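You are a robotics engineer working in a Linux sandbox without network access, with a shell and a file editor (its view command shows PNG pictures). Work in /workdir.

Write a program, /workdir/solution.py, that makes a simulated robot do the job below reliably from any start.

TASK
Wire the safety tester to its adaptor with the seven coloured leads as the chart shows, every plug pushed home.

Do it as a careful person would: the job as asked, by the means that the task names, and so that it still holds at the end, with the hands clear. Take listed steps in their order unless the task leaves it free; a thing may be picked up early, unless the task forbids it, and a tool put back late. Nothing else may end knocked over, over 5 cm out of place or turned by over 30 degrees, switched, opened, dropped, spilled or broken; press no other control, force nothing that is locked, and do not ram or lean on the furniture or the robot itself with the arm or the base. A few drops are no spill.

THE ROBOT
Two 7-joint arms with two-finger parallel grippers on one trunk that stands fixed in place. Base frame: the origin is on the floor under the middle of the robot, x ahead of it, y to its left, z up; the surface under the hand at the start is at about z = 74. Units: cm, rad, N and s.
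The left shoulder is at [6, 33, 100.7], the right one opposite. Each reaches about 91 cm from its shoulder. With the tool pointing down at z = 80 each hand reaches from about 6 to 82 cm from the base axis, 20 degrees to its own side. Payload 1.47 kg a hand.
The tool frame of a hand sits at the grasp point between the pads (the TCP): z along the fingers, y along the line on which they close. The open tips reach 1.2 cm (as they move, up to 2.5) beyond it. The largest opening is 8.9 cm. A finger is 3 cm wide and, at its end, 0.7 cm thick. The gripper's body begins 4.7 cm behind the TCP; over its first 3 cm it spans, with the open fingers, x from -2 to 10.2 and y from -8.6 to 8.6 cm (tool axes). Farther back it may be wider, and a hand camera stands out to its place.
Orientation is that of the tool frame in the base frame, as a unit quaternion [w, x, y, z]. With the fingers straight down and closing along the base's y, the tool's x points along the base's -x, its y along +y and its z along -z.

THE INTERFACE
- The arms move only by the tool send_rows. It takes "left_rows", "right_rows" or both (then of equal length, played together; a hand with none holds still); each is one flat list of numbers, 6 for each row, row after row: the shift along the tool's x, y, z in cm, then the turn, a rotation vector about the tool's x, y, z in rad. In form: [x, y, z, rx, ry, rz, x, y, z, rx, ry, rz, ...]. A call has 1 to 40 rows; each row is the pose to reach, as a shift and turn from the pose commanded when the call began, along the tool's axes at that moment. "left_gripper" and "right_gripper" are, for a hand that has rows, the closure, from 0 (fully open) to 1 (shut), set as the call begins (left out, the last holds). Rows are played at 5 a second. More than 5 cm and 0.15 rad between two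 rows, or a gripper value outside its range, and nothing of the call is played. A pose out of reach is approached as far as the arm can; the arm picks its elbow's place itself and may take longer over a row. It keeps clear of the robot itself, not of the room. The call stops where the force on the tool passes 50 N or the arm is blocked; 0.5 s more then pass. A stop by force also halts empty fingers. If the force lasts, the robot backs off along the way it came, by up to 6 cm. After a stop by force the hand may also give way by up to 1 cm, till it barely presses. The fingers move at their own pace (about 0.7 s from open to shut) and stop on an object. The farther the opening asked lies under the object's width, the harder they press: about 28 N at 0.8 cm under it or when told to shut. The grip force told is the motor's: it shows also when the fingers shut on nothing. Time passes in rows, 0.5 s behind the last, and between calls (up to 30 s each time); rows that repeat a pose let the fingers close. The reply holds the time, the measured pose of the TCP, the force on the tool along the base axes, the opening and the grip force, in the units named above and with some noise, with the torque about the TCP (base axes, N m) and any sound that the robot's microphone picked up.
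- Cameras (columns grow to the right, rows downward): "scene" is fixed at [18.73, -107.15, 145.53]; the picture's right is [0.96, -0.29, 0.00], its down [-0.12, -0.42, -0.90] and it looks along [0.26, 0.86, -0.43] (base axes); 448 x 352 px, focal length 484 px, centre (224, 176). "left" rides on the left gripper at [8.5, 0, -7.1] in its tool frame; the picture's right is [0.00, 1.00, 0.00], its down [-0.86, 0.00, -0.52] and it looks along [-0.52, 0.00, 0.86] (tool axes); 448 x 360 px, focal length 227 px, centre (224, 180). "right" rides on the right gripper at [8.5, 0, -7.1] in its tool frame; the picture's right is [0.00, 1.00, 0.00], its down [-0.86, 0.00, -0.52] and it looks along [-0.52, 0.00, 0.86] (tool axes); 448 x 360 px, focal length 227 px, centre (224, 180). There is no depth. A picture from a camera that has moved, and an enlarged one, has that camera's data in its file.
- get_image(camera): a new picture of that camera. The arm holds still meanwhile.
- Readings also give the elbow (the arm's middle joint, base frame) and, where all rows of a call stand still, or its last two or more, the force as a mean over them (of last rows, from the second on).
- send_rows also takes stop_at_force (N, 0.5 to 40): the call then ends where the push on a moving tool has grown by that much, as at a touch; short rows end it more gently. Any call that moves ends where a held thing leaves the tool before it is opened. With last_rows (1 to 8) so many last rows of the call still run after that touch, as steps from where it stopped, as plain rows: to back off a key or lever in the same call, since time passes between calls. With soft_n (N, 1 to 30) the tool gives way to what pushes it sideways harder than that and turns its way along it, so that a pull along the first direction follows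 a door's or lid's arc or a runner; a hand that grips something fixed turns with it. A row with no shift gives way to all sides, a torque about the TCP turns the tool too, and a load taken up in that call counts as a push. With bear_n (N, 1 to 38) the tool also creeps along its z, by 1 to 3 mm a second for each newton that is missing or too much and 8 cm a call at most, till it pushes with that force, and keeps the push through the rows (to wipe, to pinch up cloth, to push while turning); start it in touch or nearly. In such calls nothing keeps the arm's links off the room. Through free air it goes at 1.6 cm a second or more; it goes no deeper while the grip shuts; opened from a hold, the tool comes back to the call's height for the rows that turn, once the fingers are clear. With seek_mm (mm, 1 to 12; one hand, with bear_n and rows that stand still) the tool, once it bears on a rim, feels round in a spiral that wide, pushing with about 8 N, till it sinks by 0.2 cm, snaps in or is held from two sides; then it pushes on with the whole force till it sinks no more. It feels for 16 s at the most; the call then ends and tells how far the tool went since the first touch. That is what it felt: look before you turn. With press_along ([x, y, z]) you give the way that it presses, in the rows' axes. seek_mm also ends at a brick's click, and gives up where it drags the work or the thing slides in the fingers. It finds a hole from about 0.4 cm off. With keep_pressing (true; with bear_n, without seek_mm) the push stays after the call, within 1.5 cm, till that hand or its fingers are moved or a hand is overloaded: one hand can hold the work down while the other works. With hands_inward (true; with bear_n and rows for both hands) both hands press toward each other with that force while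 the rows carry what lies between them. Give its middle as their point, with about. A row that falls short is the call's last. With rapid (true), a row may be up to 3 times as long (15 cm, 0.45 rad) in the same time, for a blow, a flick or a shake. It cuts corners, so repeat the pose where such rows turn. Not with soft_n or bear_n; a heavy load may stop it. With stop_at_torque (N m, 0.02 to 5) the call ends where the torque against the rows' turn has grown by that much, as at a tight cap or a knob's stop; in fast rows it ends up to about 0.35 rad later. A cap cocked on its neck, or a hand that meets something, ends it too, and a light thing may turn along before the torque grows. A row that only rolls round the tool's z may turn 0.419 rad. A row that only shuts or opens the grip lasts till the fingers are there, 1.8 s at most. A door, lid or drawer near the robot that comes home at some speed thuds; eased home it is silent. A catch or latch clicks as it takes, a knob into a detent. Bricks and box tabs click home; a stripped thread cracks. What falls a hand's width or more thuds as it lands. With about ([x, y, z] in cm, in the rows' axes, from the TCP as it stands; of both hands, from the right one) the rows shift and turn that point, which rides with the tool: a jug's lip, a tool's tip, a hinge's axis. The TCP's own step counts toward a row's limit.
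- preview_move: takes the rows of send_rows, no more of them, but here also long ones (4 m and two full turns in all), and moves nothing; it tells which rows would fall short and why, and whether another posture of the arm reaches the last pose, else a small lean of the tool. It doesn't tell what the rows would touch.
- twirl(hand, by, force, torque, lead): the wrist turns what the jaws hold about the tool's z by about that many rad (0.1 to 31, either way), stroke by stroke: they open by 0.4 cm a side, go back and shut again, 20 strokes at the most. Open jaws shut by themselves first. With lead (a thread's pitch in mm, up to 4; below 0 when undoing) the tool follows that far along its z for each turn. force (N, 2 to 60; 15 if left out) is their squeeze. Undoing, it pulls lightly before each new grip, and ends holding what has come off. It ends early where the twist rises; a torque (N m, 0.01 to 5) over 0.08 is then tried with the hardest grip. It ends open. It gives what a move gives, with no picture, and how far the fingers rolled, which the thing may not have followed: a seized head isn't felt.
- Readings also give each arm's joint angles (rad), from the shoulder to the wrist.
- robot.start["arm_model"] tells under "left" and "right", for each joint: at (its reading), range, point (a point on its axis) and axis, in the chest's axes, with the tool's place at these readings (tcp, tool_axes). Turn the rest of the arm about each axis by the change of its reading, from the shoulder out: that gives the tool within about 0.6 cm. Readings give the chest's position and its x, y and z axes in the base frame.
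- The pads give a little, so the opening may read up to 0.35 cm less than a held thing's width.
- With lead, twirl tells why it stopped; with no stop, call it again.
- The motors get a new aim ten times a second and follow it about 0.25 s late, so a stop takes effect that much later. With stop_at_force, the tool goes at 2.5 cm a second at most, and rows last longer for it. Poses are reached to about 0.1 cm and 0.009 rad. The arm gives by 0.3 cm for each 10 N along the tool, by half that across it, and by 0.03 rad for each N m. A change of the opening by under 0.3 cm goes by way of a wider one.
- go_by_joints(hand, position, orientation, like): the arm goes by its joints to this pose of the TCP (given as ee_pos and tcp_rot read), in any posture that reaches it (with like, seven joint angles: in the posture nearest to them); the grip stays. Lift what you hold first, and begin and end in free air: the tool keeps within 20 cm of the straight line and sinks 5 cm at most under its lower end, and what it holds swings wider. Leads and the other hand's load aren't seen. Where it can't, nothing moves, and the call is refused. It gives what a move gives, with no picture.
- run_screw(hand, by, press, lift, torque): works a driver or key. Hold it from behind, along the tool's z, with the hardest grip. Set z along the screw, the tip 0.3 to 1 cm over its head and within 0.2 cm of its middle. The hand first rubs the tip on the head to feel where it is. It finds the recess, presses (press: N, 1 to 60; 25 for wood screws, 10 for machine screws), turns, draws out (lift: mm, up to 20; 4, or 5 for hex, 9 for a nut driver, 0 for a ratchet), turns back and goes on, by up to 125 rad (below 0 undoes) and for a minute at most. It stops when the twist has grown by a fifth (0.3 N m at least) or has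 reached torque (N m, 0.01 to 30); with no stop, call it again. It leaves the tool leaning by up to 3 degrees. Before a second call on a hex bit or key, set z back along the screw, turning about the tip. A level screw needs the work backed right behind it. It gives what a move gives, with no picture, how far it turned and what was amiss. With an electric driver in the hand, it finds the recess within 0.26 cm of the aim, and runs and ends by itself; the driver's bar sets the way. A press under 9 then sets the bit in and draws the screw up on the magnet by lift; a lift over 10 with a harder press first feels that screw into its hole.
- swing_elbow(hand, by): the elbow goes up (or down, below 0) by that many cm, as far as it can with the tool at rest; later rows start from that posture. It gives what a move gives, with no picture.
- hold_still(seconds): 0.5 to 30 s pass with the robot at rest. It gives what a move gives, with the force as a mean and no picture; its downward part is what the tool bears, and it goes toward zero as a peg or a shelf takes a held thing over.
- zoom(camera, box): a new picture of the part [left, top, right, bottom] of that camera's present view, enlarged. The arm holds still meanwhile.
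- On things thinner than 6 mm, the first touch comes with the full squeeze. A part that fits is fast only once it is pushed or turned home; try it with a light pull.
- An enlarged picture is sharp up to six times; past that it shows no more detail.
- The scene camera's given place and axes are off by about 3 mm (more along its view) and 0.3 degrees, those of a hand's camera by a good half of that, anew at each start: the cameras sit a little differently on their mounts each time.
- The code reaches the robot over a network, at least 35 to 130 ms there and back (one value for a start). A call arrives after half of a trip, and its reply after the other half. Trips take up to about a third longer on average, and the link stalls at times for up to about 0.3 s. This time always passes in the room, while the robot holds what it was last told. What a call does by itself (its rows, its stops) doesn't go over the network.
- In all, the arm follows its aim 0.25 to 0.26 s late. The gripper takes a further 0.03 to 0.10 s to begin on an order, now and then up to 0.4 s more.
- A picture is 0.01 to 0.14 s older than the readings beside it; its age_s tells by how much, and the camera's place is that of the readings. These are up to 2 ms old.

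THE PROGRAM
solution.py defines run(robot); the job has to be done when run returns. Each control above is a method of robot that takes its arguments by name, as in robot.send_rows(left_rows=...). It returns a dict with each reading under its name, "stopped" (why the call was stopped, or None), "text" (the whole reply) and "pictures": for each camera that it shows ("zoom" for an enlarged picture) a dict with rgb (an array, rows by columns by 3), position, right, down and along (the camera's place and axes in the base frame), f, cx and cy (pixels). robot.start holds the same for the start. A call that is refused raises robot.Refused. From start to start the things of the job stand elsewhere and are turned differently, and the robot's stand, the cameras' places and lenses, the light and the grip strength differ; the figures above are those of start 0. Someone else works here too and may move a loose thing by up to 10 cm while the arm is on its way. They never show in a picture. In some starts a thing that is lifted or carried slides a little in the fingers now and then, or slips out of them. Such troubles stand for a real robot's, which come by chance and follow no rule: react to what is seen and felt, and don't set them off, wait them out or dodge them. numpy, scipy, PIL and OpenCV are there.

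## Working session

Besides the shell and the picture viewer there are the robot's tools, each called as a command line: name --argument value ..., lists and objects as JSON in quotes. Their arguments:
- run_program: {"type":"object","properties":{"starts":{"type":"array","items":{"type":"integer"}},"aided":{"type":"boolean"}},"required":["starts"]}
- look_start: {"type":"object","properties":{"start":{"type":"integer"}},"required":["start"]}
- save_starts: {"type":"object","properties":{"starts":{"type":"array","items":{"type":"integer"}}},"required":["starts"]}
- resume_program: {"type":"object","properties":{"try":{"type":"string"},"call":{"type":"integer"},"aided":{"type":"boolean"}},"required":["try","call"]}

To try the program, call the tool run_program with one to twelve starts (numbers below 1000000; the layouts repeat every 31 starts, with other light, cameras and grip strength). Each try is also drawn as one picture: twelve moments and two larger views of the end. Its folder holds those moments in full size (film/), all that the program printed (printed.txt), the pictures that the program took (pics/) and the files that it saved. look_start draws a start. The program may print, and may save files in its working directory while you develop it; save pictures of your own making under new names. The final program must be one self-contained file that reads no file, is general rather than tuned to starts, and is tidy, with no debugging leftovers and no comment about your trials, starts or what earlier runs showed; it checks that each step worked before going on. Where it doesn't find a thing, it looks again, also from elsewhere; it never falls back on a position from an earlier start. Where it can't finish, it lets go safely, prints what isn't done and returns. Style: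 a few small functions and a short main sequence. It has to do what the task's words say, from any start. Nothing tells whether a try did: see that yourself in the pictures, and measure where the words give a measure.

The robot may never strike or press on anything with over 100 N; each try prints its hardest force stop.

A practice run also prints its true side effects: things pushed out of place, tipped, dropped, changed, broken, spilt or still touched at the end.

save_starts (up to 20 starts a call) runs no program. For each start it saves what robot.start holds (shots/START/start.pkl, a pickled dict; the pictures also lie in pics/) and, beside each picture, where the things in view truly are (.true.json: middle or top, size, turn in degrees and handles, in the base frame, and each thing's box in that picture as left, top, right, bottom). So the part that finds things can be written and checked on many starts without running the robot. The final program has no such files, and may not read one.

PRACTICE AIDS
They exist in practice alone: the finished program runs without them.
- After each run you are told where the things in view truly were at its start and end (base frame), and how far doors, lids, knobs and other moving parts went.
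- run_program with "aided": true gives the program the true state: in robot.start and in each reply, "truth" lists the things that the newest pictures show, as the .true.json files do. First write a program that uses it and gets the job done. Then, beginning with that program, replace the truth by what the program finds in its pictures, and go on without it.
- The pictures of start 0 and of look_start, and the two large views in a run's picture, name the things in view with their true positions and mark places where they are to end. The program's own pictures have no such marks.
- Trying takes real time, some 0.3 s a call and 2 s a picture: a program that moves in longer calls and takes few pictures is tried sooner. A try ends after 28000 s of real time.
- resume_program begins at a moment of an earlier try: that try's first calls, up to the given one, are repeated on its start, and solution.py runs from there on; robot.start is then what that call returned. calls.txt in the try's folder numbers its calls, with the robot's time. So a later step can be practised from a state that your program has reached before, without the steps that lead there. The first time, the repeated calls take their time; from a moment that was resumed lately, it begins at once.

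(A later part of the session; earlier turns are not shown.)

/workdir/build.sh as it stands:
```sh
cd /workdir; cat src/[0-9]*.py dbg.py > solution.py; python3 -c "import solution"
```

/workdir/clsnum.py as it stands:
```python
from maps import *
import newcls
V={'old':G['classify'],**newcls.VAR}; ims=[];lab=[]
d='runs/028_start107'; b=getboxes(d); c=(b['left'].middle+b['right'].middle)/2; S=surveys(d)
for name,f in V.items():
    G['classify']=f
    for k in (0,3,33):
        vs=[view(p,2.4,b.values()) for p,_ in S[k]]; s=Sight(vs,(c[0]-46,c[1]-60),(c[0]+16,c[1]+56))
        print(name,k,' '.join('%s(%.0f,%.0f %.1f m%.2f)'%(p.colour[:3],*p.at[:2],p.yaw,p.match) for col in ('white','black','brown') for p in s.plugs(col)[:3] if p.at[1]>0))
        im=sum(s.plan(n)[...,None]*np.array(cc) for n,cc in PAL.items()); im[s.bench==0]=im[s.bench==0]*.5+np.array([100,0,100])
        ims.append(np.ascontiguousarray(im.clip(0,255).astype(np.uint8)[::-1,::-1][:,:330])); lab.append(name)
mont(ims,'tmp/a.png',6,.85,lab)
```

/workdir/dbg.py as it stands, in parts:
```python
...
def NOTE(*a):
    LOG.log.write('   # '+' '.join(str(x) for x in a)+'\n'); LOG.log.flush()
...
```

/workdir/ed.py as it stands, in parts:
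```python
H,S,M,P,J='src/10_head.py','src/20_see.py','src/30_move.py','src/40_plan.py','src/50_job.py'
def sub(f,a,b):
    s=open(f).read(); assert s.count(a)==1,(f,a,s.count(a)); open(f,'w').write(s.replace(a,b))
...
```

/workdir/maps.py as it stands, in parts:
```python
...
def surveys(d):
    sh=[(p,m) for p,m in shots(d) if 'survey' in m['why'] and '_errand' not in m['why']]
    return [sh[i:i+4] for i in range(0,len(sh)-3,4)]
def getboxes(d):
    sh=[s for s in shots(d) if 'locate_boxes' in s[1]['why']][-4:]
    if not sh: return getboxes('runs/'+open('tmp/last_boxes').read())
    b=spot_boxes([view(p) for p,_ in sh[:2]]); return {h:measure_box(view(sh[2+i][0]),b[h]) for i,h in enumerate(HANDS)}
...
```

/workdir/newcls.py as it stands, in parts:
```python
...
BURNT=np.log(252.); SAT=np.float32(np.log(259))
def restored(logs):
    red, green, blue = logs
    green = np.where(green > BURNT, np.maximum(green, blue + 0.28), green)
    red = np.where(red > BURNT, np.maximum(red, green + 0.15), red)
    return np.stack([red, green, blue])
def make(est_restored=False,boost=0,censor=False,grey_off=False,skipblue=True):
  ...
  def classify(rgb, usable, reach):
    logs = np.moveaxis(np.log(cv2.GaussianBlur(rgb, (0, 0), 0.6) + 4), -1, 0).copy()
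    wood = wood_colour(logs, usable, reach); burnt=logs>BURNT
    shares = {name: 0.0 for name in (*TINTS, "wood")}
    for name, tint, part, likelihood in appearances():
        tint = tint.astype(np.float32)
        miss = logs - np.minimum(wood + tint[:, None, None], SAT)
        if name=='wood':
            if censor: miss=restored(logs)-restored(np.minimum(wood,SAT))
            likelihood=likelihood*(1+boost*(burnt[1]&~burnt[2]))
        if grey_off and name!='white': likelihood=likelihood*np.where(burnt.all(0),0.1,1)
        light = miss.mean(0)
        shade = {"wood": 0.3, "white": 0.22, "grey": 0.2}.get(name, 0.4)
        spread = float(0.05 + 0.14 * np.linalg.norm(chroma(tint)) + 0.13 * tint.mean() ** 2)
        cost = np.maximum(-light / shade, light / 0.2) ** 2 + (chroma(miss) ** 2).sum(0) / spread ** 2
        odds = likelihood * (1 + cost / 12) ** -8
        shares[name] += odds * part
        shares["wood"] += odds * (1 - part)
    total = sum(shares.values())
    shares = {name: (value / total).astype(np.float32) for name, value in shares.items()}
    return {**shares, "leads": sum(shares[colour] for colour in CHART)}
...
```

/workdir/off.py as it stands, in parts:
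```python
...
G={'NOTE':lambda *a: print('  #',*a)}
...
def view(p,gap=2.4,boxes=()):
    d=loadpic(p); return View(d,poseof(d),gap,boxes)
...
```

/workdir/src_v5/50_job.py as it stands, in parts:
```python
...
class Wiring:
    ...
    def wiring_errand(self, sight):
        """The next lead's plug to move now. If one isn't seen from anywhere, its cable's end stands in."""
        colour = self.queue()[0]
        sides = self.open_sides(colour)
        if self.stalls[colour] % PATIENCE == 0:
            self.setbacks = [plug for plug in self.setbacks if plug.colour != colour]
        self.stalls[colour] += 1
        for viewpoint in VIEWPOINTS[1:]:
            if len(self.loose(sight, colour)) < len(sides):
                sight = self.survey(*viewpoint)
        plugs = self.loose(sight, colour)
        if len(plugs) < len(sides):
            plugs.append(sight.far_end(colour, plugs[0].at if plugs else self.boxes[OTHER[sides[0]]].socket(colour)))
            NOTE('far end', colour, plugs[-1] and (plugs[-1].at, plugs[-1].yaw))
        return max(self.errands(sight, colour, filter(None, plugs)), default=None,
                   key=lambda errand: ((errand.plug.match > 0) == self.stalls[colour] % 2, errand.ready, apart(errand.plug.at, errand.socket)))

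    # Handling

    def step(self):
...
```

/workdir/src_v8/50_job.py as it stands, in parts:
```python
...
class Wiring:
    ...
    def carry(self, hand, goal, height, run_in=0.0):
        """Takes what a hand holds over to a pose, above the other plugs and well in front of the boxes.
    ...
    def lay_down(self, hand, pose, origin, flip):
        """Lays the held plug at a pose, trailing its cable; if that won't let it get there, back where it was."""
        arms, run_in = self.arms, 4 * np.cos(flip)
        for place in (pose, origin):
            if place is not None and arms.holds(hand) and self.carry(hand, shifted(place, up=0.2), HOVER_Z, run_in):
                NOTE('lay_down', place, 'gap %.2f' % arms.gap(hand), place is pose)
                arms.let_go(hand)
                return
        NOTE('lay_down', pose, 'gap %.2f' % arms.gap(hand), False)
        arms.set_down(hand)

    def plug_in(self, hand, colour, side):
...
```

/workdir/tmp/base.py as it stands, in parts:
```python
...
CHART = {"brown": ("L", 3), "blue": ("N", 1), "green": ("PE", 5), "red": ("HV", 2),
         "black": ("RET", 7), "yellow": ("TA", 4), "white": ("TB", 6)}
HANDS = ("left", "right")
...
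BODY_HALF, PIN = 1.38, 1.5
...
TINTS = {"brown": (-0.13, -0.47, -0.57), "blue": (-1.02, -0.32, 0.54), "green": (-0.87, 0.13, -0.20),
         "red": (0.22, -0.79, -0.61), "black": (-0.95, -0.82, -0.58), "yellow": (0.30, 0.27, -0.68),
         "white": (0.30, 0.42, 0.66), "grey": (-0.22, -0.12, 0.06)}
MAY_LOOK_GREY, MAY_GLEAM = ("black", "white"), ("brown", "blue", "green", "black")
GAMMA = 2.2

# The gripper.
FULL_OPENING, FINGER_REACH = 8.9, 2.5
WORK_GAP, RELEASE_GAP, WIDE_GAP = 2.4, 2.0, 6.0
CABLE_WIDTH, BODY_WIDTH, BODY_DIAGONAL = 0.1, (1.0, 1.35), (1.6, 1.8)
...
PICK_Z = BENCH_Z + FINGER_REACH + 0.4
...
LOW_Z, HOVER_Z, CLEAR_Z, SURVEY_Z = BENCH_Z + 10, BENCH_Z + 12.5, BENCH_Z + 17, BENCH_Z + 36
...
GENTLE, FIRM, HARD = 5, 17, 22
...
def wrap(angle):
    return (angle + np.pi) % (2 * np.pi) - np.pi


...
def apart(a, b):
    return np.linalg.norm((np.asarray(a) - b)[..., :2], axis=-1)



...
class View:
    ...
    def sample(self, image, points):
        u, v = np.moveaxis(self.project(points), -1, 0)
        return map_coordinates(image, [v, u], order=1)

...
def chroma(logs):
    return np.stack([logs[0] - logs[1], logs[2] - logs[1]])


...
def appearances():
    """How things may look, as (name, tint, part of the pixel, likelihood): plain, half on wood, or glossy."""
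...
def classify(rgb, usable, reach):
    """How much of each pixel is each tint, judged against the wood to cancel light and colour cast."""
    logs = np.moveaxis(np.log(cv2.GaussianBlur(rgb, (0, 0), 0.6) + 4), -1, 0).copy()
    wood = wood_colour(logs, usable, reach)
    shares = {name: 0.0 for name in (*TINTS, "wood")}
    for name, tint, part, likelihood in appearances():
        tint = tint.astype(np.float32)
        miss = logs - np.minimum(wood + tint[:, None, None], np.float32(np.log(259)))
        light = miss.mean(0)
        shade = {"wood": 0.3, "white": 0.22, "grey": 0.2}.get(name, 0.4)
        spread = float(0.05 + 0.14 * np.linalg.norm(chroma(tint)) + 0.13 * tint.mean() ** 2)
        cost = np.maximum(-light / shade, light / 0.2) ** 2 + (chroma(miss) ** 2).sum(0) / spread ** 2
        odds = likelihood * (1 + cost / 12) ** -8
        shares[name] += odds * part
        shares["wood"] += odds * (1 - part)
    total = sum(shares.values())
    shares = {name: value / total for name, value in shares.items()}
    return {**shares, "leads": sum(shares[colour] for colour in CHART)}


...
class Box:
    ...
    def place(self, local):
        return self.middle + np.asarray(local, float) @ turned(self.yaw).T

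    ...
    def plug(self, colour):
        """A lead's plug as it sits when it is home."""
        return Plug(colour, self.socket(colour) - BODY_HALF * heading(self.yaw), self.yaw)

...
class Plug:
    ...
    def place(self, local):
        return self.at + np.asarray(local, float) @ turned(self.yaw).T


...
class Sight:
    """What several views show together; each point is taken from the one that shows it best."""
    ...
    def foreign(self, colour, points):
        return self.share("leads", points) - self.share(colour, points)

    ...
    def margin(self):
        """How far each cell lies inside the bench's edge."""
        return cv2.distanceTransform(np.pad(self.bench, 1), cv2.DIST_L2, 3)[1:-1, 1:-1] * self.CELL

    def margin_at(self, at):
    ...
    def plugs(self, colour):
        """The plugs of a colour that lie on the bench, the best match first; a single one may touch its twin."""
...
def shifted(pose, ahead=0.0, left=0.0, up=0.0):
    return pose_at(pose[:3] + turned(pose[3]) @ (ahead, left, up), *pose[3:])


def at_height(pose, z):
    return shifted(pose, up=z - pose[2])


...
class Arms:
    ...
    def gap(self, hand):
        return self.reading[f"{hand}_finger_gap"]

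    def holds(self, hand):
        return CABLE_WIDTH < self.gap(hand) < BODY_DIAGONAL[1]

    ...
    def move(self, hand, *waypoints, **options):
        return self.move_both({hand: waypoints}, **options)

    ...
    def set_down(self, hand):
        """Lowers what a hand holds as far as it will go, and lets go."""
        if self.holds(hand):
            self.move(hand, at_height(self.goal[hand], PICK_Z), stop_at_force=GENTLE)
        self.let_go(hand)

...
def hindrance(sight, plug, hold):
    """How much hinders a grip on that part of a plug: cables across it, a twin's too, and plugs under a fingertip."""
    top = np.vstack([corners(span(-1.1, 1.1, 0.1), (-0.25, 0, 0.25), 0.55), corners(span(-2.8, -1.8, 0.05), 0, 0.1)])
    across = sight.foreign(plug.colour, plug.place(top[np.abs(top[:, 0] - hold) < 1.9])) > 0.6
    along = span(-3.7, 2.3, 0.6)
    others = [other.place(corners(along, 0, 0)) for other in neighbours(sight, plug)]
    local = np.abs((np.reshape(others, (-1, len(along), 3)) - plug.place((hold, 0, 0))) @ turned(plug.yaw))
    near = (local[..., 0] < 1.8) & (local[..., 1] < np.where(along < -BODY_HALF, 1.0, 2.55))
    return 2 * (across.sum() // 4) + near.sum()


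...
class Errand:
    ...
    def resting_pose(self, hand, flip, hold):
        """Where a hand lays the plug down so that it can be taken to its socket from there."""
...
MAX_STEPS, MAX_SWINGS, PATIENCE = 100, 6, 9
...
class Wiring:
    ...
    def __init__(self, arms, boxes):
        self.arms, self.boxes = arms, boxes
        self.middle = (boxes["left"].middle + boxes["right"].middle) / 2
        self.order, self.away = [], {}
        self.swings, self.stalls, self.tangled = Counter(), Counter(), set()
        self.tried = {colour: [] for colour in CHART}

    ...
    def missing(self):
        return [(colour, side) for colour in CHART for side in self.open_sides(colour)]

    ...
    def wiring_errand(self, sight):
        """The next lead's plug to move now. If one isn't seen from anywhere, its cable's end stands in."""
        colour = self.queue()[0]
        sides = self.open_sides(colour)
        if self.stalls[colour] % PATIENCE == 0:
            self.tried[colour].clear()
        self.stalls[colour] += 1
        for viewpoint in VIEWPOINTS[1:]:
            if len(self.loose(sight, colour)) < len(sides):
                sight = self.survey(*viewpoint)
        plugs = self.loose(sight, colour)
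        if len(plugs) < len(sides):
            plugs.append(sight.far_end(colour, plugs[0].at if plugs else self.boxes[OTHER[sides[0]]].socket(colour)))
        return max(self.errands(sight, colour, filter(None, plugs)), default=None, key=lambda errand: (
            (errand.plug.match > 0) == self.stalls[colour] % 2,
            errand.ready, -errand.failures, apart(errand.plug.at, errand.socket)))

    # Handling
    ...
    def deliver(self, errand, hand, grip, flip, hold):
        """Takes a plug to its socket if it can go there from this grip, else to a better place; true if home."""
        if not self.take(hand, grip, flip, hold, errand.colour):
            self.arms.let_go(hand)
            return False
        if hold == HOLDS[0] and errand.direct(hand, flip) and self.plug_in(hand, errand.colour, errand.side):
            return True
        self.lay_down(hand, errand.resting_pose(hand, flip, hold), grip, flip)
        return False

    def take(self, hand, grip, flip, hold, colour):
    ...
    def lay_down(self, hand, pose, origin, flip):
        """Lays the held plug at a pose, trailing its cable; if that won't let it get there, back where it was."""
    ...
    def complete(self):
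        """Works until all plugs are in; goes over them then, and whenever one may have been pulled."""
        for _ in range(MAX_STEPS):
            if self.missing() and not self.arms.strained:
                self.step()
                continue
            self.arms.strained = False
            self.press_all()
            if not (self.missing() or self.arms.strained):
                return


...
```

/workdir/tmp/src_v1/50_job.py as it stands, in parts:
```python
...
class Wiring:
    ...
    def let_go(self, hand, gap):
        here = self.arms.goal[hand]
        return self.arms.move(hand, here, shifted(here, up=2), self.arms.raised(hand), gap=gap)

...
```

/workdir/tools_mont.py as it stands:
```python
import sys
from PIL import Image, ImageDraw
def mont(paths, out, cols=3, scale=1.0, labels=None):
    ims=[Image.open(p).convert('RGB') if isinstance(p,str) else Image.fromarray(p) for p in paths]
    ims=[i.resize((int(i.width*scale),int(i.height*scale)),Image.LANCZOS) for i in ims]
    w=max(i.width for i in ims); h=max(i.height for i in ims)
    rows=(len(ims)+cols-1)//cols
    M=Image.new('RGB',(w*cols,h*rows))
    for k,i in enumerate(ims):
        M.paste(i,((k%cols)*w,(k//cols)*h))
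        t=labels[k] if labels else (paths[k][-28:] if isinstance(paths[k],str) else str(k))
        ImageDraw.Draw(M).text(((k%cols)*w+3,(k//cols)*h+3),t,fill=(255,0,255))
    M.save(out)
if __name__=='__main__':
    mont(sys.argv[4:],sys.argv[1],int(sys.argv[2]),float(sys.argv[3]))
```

View /workdir/tmp/a.png

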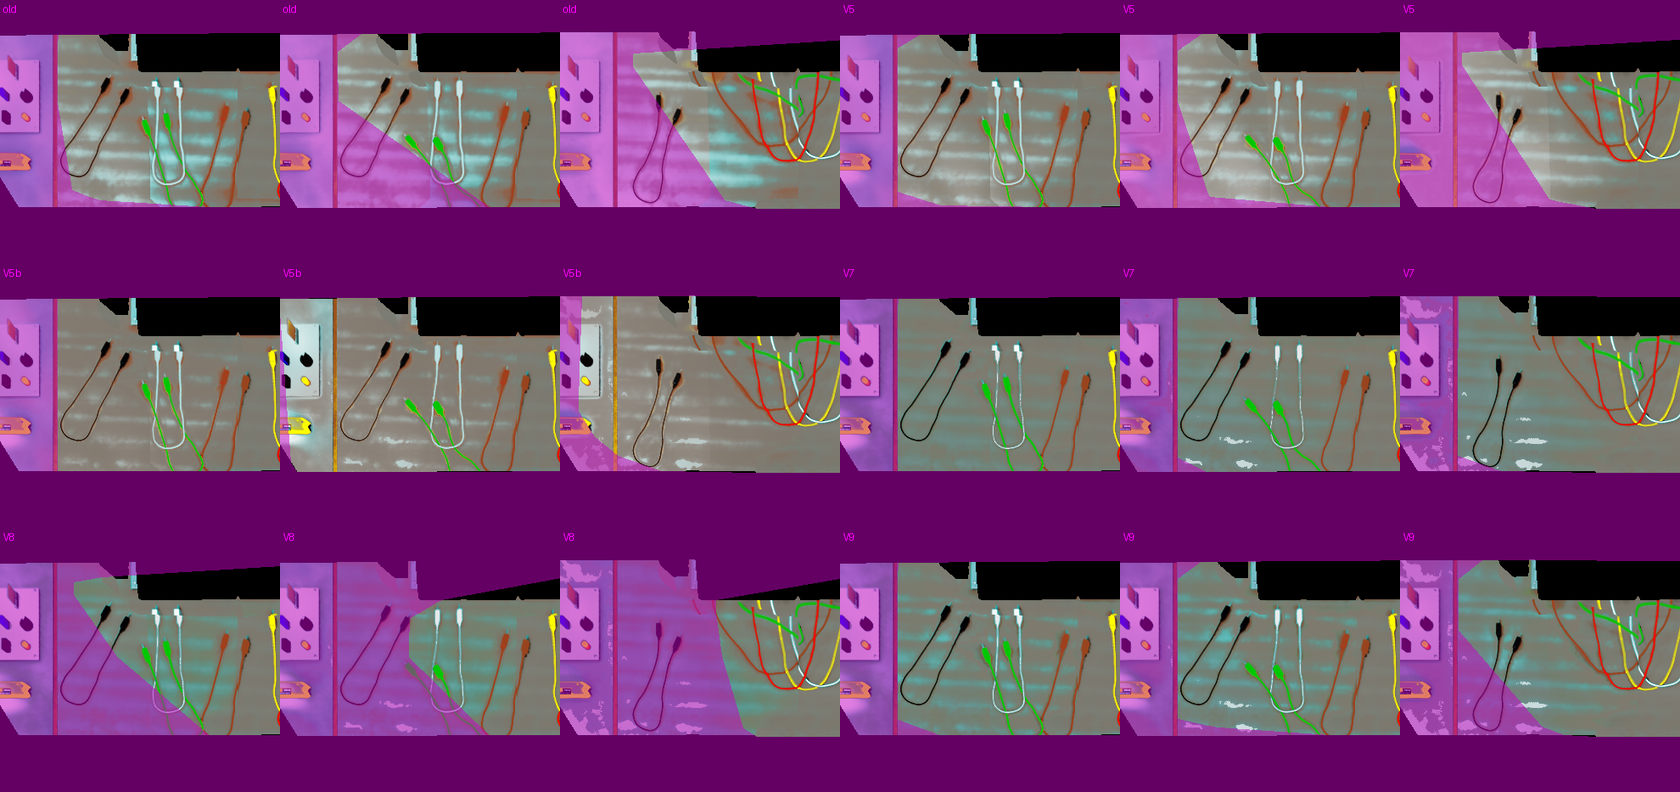

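```bash
cd /workdir && cat >> newcls.py <<'EOF'
def make2(grain=0.0, clipwood=True):
  def wood_colour(logs, usable, reach):
    hue = chroma(logs)
    woody = usable & (np.abs(hue[0] - 0.15) < 0.15) & (np.abs(hue[1] + 0.28) < 0.17) & (logs[1] > 3.9) & (logs[2] < BURNT)
    if woody.sum() > 100:
        woody &= np.linalg.norm(hue - np.median(hue[:, woody], 1)[:, None, None], axis=0) < 0.08
    def blurred(image):
        small = cv2.resize(image, None, fx=0.25, fy=0.25, interpolation=cv2.INTER_AREA)
        return cv2.resize(cv2.GaussianBlur(small, (0, 0), reach / 4), image.shape[::-1]) + 0.01 * image.mean()
    weight = woody.astype(np.float32) + 1e-6
    return np.stack([blurred(plane * weight) / blurred(weight) for plane in logs]).astype(np.float32)
  def classify(rgb, usable, reach):
    logs = np.moveaxis(np.log(cv2.GaussianBlur(rgb, (0, 0), 0.6) + 4), -1, 0).copy()
    full=restored(logs)
    wood = wood_colour(full, usable, reach)
    logs = np.maximum(logs, np.minimum(full, wood + np.float32(grain)))
    ceiling=np.maximum(logs,SAT)
    shares = {name: 0.0 for name in (*TINTS, "wood")}
    for name, tint, part, likelihood in appearances():
        tint = tint.astype(np.float32)
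        miss = logs - np.minimum(wood + tint[:, None, None], ceiling if clipwood or name!='wood' else 9)
        light = miss.mean(0)
        shade = {"wood": 0.3, "white": 0.22, "grey": 0.2}.get(name, 0.4)
        spread = float(0.05 + 0.14 * np.linalg.norm(chroma(tint)) + 0.13 * tint.mean() ** 2)
        cost = np.maximum(-light / shade, light / 0.2) ** 2 + (chroma(miss) ** 2).sum(0) / spread ** 2
        odds = likelihood * (1 + cost / 12) ** -8
        shares[name] += odds * part
        shares["wood"] += odds * (1 - part)
    total = sum(shares.values())
    shares = {name: (value / total).astype(np.float32) for name, value in shares.items()}
    return {**shares, "leads": sum(shares[colour] for colour in CHART)}
  return classify
VAR={'W0':make2(),'W.05':make2(.05),'W.1':make2(.1),'W.05n':make2(.05,False),'W.08n':make2(.08,False)}
EOF
python3 clsnum.py
```

```text
old 0 whi(60,19 0.0 m0.59) whi(60,14 0.1 m0.40) bla(58,27 -0.5 m0.66) bla(61,31 -0.5 m0.61) bro(54,3 -0.2 m0.71)
old 3 whi(60,14 0.0 m0.60) whi(60,19 -0.0 m0.59) bla(58,27 -0.5 m0.59) bla(61,31 -0.5 m0.53) bro(54,3 -0.2 m0.72)
old 33 whi(69,25 -3.1 m0.39) bla(54,28 -0.4 m0.51) bla(57,33 0.0 m0.48)
W0 0 whi(60,14 0.0 m0.62) whi(60,19 0.0 m0.60) bla(58,27 -0.5 m0.80) bla(61,31 -0.5 m0.78) bro(54,3 -0.2 m0.77)
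W0 3 whi(60,14 0.0 m0.62) whi(60,19 -0.0 m0.60) bla(58,27 -0.5 m0.78) bla(61,31 -0.5 m0.75) bro(54,3 -0.2 m0.76)
W0 33 whi(69,24 -3.1 m0.35) bla(54,29 -0.4 m0.75) bla(57,33 0.0 m0.71)
W.05 0 whi(60,19 0.0 m0.58) whi(60,14 0.1 m0.40) bla(58,27 -0.5 m0.80) bla(61,31 -0.5 m0.78) bro(54,3 -0.2 m0.77)
W.05 3 whi(60,14 0.0 m0.61) whi(60,19 -0.0 m0.58) bla(58,27 -0.5 m0.78) bla(61,31 -0.5 m0.75) bro(54,3 -0.2 m0.76)
W.05 33 bla(54,29 -0.4 m0.75) bla(57,33 0.0 m0.71)
W.1 0 whi(60,19 0.0 m0.55) whi(60,14 0.1 m0.40) bla(58,27 -0.5 m0.80) bla(61,31 -0.5 m0.78) bro(54,3 -0.2 m0.77)
W.1 3 whi(60,14 0.0 m0.59) whi(60,19 -0.0 m0.56) bla(58,27 -0.5 m0.78) bla(61,31 -0.5 m0.75) bro(54,3 -0.2 m0.76)
W.1 33 bla(54,29 -0.4 m0.75) bla(57,33 0.0 m0.71)
W.05n 0 whi(60,19 0.0 m0.58) whi(60,14 0.1 m0.40) bla(61,31 -0.5 m0.77) bla(59,27 -0.5 m0.77) bro(54,3 -0.2 m0.77)
W.05n 3 whi(60,14 0.0 m0.61) whi(60,19 -0.0 m0.58) bla(58,27 -0.5 m0.80) bla(61,31 -0.5 m0.76) bro(54,3 -0.2 m0.76)
W.05n 33 bla(54,29 -0.4 m0.76) bla(57,33 0.0 m0.72)
W.08n 0 whi(60,19 0.0 m0.57) whi(60,14 0.1 m0.40) bla(61,31 -0.5 m0.77) bla(59,27 -0.5 m0.77) bro(54,3 -0.2 m0.77)
W.08n 3 whi(60,14 0.0 m0.60) whi(60,19 -0.0 m0.57) bla(58,27 -0.5 m0.80) bla(61,31 -0.5 m0.76) bro(54,3 -0.2 m0.76)
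W.08n 33 bla(54,29 -0.4 m0.76) bla(57,33 0.0 m0.72)
```

View /workdir/tmp/a.png

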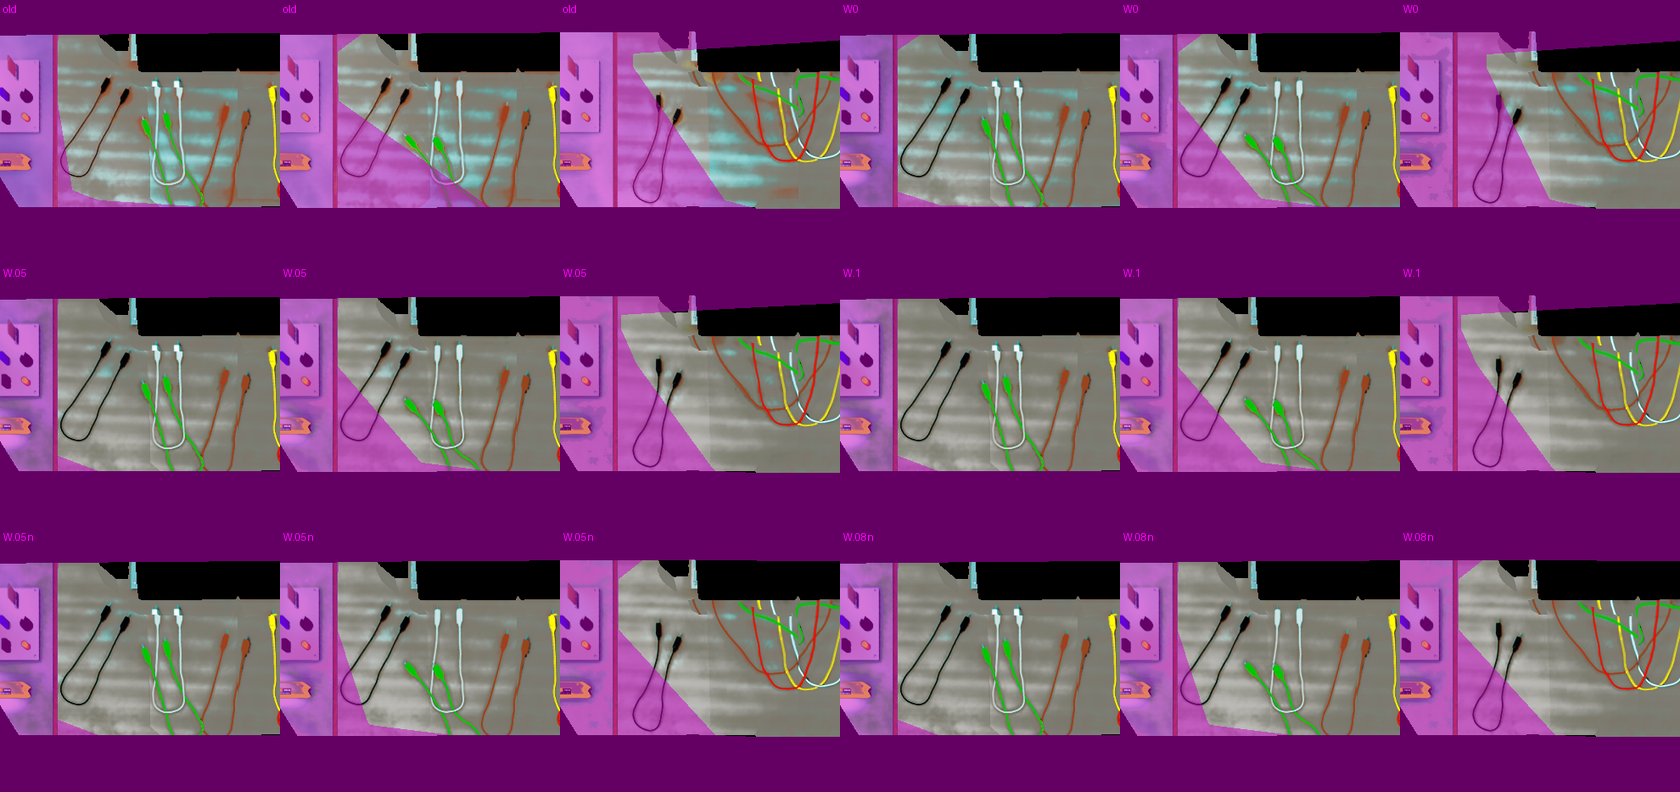

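```bash
cd /workdir && python3 - <<'EOF'
s=open('newcls.py').read()
s=s.replace("def make2(grain=0.0, clipwood=True):","def make2(grain=0.0, clipwood=True,boost=0):")
s=s.replace("ceiling if clipwood or name!='wood' else 9)","ceiling if clipwood or name!='wood' else 9)\n        if name=='wood': likelihood=1+boost*((logs[:2]>SAT).all(0)&(logs[2]<BURNT))")
s+="\nVAR={'n3':make2(.05,False,3),'n6':make2(.05,False,6),'c3':make2(.05,True,3),'c6':make2(.05,True,6),'0c6':make2(0,True,6)}\n"
open('newcls.py','w').write(s)
EOF
python3 clsnum.py
```

```text
old 0 whi(60,19 0.0 m0.59) whi(60,14 0.1 m0.40) bla(58,27 -0.5 m0.66) bla(61,31 -0.5 m0.61) bro(54,3 -0.2 m0.71)
old 3 whi(60,14 0.0 m0.60) whi(60,19 -0.0 m0.59) bla(58,27 -0.5 m0.59) bla(61,31 -0.5 m0.53) bro(54,3 -0.2 m0.72)
old 33 whi(69,25 -3.1 m0.39) bla(54,28 -0.4 m0.51) bla(57,33 0.0 m0.48)
n3 0 whi(60,19 0.0 m0.56) whi(60,14 0.1 m0.40) bla(61,31 -0.5 m0.77) bla(59,27 -0.5 m0.77) bro(54,3 -0.2 m0.77)
n3 3 whi(60,14 0.0 m0.61) whi(60,19 -0.0 m0.57) bla(58,27 -0.5 m0.79) bla(61,31 -0.5 m0.75) bro(54,3 -0.2 m0.76)
n3 33 bla(54,29 -0.4 m0.76) bla(57,33 0.0 m0.72)
n6 0 whi(60,19 0.0 m0.55) whi(60,14 0.1 m0.40) bla(61,31 -0.5 m0.77) bla(59,27 -0.5 m0.77) bro(54,3 -0.2 m0.77)
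n6 3 whi(60,14 0.0 m0.61) whi(60,19 -0.0 m0.56) bla(58,27 -0.5 m0.79) bla(61,31 -0.5 m0.75) bro(54,3 -0.2 m0.76)
n6 33 bla(54,29 -0.4 m0.76) bla(57,33 0.0 m0.72)
c3 0 whi(60,19 0.0 m0.56) whi(60,14 0.1 m0.40) bla(58,27 -0.5 m0.80) bla(61,31 -0.5 m0.78) bro(54,3 -0.2 m0.77)
c3 3 whi(60,14 0.0 m0.61) whi(60,19 -0.0 m0.57) bla(58,27 -0.5 m0.78) bla(61,31 -0.5 m0.75) bro(54,3 -0.2 m0.76)
c3 33 bla(54,29 -0.4 m0.75) bla(57,33 0.0 m0.71)
c6 0 whi(60,19 0.0 m0.55) whi(60,14 0.1 m0.40) bla(58,27 -0.5 m0.80) bla(61,31 -0.5 m0.78) bro(54,3 -0.2 m0.77)
c6 3 whi(60,14 0.0 m0.61) whi(60,19 -0.0 m0.56) bla(58,27 -0.5 m0.78) bla(61,31 -0.5 m0.75) bro(54,3 -0.2 m0.76)
c6 33 bla(54,29 -0.4 m0.75) bla(57,33 0.0 m0.71)
0c6 0 whi(60,14 0.0 m0.62) whi(60,19 0.0 m0.60) bla(58,27 -0.5 m0.80) bla(61,31 -0.5 m0.78) bro(54,3 -0.2 m0.77)
0c6 3 whi(60,14 0.0 m0.62) whi(60,19 -0.0 m0.60) bla(58,27 -0.5 m0.78) bla(61,31 -0.5 m0.75) bro(54,3 -0.2 m0.76)
0c6 33 bla(54,29 -0.4 m0.75) bla(57,33 0.0 m0.71)
```

View /workdir/tmp/a.png

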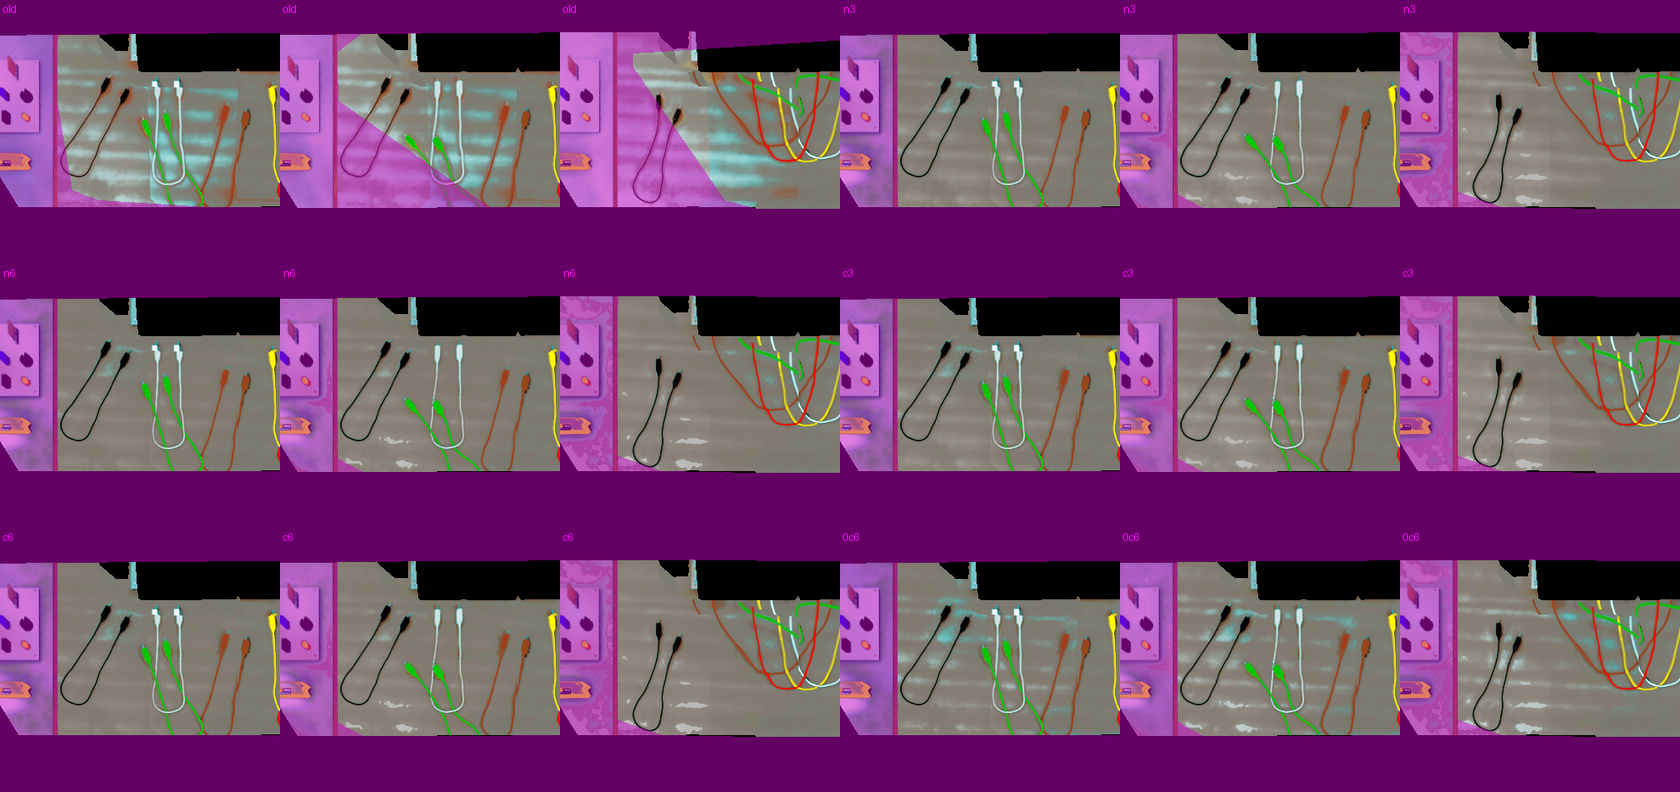

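```bash
cd /workdir && cat ed.py && cat > tmp/e1.py <<'EOF'
from ed import *
sub(H,'''GAMMA = 2.2
''','''GAMMA = 2.2
WOOD_HUE = (0.15, -0.28)                       # log ratios of its red and blue to its green
BRIGHTEST, BURNT = np.log(np.float32([259, 252]))   # a channel's top level, and where it begins to clip
''')
sub(S,'''def wood_colour(logs, usable, reach):
    """The colour that bare wood has around each pixel."""
    hue = chroma(logs)
    woody = usable & (np.abs(hue[0] - 0.15) < 0.15) & (np.abs(hue[1] + 0.28) < 0.17) & (logs[1] > 3.9)
''','''def unclipped(logs):
    """Fills in red and green, where they are burnt out, as wood would have them."""
    red, green, blue = logs
    green = np.where(green > BURNT, np.maximum(green, blue - WOOD_HUE[1]), green)
    red = np.where(red > BURNT, np.maximum(red, green + WOOD_HUE[0]), red)
    return np.stack([red, green, blue])


def wood_colour(logs, usable, reach):
    """The colour that bare wood has around each pixel."""
    hue = chroma(logs)
    woody = usable & (np.abs(hue[0] - WOOD_HUE[0]) < 0.15) & (np.abs(hue[1] - WOOD_HUE[1]) < 0.17)
    woody &= (logs[1] > 3.9) & (logs[2] < BURNT)
''')
sub(S,'''    wood = wood_colour(logs, usable, reach)
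''','''    wood = wood_colour(unclipped(logs), usable, reach)
    logs = np.maximum(logs, np.minimum(unclipped(logs), wood + 0.05))
    ceiling = np.maximum(logs, BRIGHTEST)
    glaring_wood = ((logs[:2] > BRIGHTEST).all(0) & (logs[2] < BURNT)).astype(np.float32)
''')
sub(S,"np.minimum(wood + tint[:, None, None], np.float32(np.log(259)))","np.minimum(wood + tint[:, None, None], ceiling)")
sub(S,"odds = likelihood * (1 + cost / 12) ** -8",'odds = (likelihood + 6 * glaring_wood if name == "wood" else likelihood) * (1 + cost / 12) ** -8')
sub(S,'''        """How far each cell lies inside the bench's edge."""
        return cv2.distanceTransform(np.pad(self.bench, 1), cv2.DIST_L2, 3)[1:-1, 1:-1] * self.CELL
''','''        """How far each cell lies inside the bench's edge; below 0 beyond it."""
        bench = np.pad(self.bench, 1)
        inside, outside = (cv2.distanceTransform(part, cv2.DIST_L2, 3) for part in (bench, 1 - bench))
        return (inside - outside)[1:-1, 1:-1] * self.CELL
''')
sub(P,'''    across = sight.foreign(plug.colour, plug.place(top[np.abs(top[:, 0] - hold) < 1.9])) > 0.6
''','''    covered = top[sight.foreign(plug.colour, plug.place(top)) > 0.6, 0]
    on_body, in_grip = np.sum(covered > -BODY_HALF), np.sum(np.abs(covered - hold) < 1.9)
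''')
sub(P,"return 2 * (across.sum() // 4) + near.sum()","return (on_body > 3) + 2 * (in_grip // 4) + near.sum()")
sub(J,'''            if place is not None and arms.holds(hand) and self.carry(hand, shifted(place, up=0.2), HOVER_Z, run_in):
                NOTE('lay_down', place, 'gap %.2f' % arms.gap(hand), place is pose)
                arms.let_go(hand)
                return
        NOTE('lay_down', pose, 'gap %.2f' % arms.gap(hand), False)
        arms.set_down(hand)
''','''            if place is not None and arms.holds(hand) and self.carry(hand, shifted(place, up=2), HOVER_Z, run_in):
                break
        NOTE('lay_down', place, 'gap %.2f' % arms.gap(hand), place is pose)
        arms.set_down(hand)
''')
sub(M,"self.move(hand, at_height(self.goal[hand], PICK_Z), stop_at_force=GENTLE)","self.move(hand, at_height(self.goal[hand], PICK_Z + 0.2), stop_at_force=GENTLE)")
EOF
python3 tmp/e1.py || PYTHONPATH=. python3 tmp/e1.py; grep -n "def carry" -A12 src/50_job.py
```

```text
H,S,M,P,J='src/10_head.py','src/20_see.py','src/30_move.py','src/40_plan.py','src/50_job.py'
def sub(f,a,b):
    s=open(f).read(); assert s.count(a)==1,(f,a,s.count(a)); open(f,'w').write(s.replace(a,b))
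def between(f,a,b,new):
    s=open(f).read(); i=s.index(a); j=s.index(b,i) if b else len(s); open(f,'w').write(s[:i]+new+s[j:])
174:    def carry(self, hand, goal, height, run_in=0.0):
175-        """Takes what a hand holds over to a pose, above the other plugs and well in front of the boxes.
176-
177-        A tangled lead is kept low, so that it lifts no other.
178-        """
179-        here, lane = self.arms.goal[hand], self.middle[0] - 10
180-        height = LOW_Z if self.arms.wary else height
181-        over = [eased(hand, pose_at((min(pose[0], lane), pose[1], height), pose[3]))
182-                for pose in (here, shifted(goal, -run_in))]
183-        lifted = at_height(here, max(height - 4, here[2] + 1.5))
184-        return self.arms.approach(hand, lifted, *over, shifted(goal, up=1.5), goal, step=3.2)
185-
186-    def lay_down(self, hand, pose, origin, flip):
```

```bash
cd /workdir && cat > tmp/e2.py <<'EOF'
from ed import *
sub(J,'''        self.swings, self.stalls, self.tangled = Counter(), Counter(), set()
''','''        self.swings, self.stalls, self.laid, self.tangled = Counter(), Counter(), Counter(), set()
''')
sub(J,'''            (errand.plug.match > 0) == self.stalls[colour] % 2,
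            errand.ready, -errand.failures, apart(errand.plug.at, errand.socket)))
''','''            (errand.plug.match > 0) == self.stalls[colour] % 2, errand.ready,
            -errand.failures - (0 if errand.ready else self.laid[colour, errand.side]),
            apart(errand.plug.at, errand.socket)))
''')
sub(J,'''        self.lay_down(hand, errand.resting_pose(hand, flip, hold), grip, flip)
''','''        self.lay_down(hand, errand.resting_pose(hand, flip, hold), grip, flip)
        self.laid[errand.colour, errand.side] += not errand.away
''')
sub(J,'''        for _ in range(MAX_STEPS):
            if self.missing() and not self.arms.strained:
''','''        for _ in range(MAX_STEPS):
            if any(self.arms.gap(hand) < CABLE_WIDTH for hand in HANDS):
                print("A gripper doesn't open any more.")
                return
            if self.missing() and not self.arms.strained:
''')
EOF
PYTHONPATH=. python3 tmp/e2.py; diff -r src_v8 src | grep -c '^>'; sh final.sh tmp/base.py; sh build.sh; cat > clsreg.py <<'EOF'
from maps import *
import random,sys
new=G['classify']; O={}
for f in ('10_head','20_see'): exec(open('src_v8/%s.py'%f).read(),O)
old=O['classify']; random.seed(int(sys.argv[1])); ds=[]; 
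for d in random.sample(sorted(glob.glob('runs/02[678]_start*')),12)+[['runs/027_start94'],['runs/027_start91']][int(sys.argv[1])]:
    b=getboxes(d); c=(b['left'].middle+b['right'].middle)/2; S=surveys(d)
    for k in (0,random.randrange(1,min(len(S),25))):
        res=[]
        for f in (old,new):
            G['classify']=f; s=Sight([view(p,2.4,b.values()) for p,_ in S[k]],(c[0]-46,c[1]-60),(c[0]+16,c[1]+56))
            res.append(([p for col in CHART for p in s.plugs(col)[:2]],s.bench.sum()))
        (A,ba),(B,bb)=res; msg=''
        for p in A:
            q=[q for q in B if q.colour==p.colour and apart(q.at,p.at)<1]
            if not q: msg+=' lost %s(%.0f,%.0f m%.2f)'%(p.colour,*p.at[:2],p.match)
            else: ds.append((apart(q[0].at,p.at),abs(wrap(q[0].yaw-p.yaw)),q[0].match-p.match))
        for p in B:
            if not [q for q in A if q.colour==p.colour and apart(q.at,p.at)<1]: msg+=' new %s(%.0f,%.0f m%.2f)'%(p.colour,*p.at[:2],p.match)
        if msg or abs(bb/ba-1)>.02: print(d,k,'bench %.2f'%(bb/ba),msg)
ds=np.array(ds); print(len(ds),np.percentile(ds,[1,50,99,100],axis=0).T)
EOF
(python3 clsreg.py 0 & python3 clsreg.py 1; wait)
```

```text
37
lines 1249 False
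unused run
296 [[ 0.    0.    0.    0.21]
 [ 0.    0.    0.    0.04]
 [-0.01  0.    0.    0.01]]
309 [[ 0.    0.    0.04  0.11]
 [ 0.    0.    0.02  0.02]
 [-0.02  0.    0.01  0.06]]
```

```bash
cd /workdir && python3 brief.py 028_start114 0 15; for r in 027_start92:110 027_start101:185 028_start110:16 026_start90:16; do d=${r%:*}; n=${r#*:}; grep -E "^0*($((n+1))|$((n+2))|$((n+3))) " runs/$d/log.txt | grep "changed by" | cut -c1-170 | sed "s/^/$d /"; python3 -c "
from maps import *
b=getboxes('runs/$d'); print([(x.middle.round(1),round(x.yaw,2)) for x in b.values()])"; done; python3 maps.py 028_start114 0,2,5,14,15,16,17,19,23
```

```text
0/14 gre>L (52,19 0.2) for bro l lay(47,25 0.6)
1/30 gre>R (52,14 0.1) for bro l lay(46,18 0.5)
2/47 whi>L (54,8 -3.0) for bro nohand draw[0] none
3/52 whi>L (54,8 -2.9) for bro nohand draw[0] none
4/57 whi>L (54,8 -3.0) for bro nohand draw[0] none
5/62 whi>L (53,3 -0.3) for bro l lay(38,16 1.3) MEND
6/79 yel>R (49,-17 -0.4) for bro r lay(44,-20 -0.8)
7/95 yel>L (50,-12 -0.3) for bro r lay(43,-14 -0.7)
8/110 bro>L (50,-3 0.3) l HOME
9/128 bro>R (54,-7 0.4) r HOME
10/147 yel>L (48,-16 -1.8) r HOME
11/165 yel>R (45,-21 -0.9) r HOME
12/183 red>L (50,-24 0.3) r HOME
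13/201 red>R (51,-27 -1.0) r HOME
14/218 whi>R (54,8 -0.2) nr nohand draw[8] g0.20 tow(41,11)
027_start92 113 t191.3 r260(2.4) ete>step>fetch>deliver>take>close_on>ask send n1 {'stop_at_force': 5} r [54.53, -20.78, 77.61] y0.10 F[-0.5, 0.2, 0.5] g2.41 j [ 0.4  2.1 -3.1] ["sto
[(array([64.8,  2.1, 78.5]), np.float64(0.0)), (array([ 64.6, -22.1,  78.5]), np.float64(0.01))]
027_start101 188 t280.2 r391(2.7) ete>step>fetch>deliver>take>close_on>ask send n1 {'stop_at_force': 5} l [51.83, -16.09, 77.62] y-0.67 F[0.2, -1.2, 1.6] g2.42 j [ 0.6  1.2 -2.9] ["st
[(array([64.6,  7. , 78.5]), np.float64(0.0)), (array([ 64.6, -16.9,  78.5]), np.float64(0.01))]
028_start110 018 t19.0 r23(1.7) ete>step>fetch>deliver>take>close_on>ask send n1 {'stop_at_force': 5} l [63.91, 16.57, 77.56] y-0.12 F[0.6, -0.1, -0.4] g2.35 j [ 0.2  1.7 -2.9] ["stop
[(array([69.9,  2.3, 78.5]), np.float64(-0.01)), (array([ 69.9, -22.3,  78.5]), np.float64(-0.01))]
026_start90 018 t19.4 r22(1.7) complete>step>fetch>take>close_on>ask send n1 {'stop_at_force': 5} l [56.5, 18.01, 77.68] y-0.14 F[-0.3, -0.4, 0.3] g2.35 j [ 0.3  2.  -3. ] ["stopped 
[(array([69.8,  7.2, 78.5]), np.float64(-0.0)), (array([ 69.7, -17.2,  78.5]), np.float64(-0.0))]
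37
```

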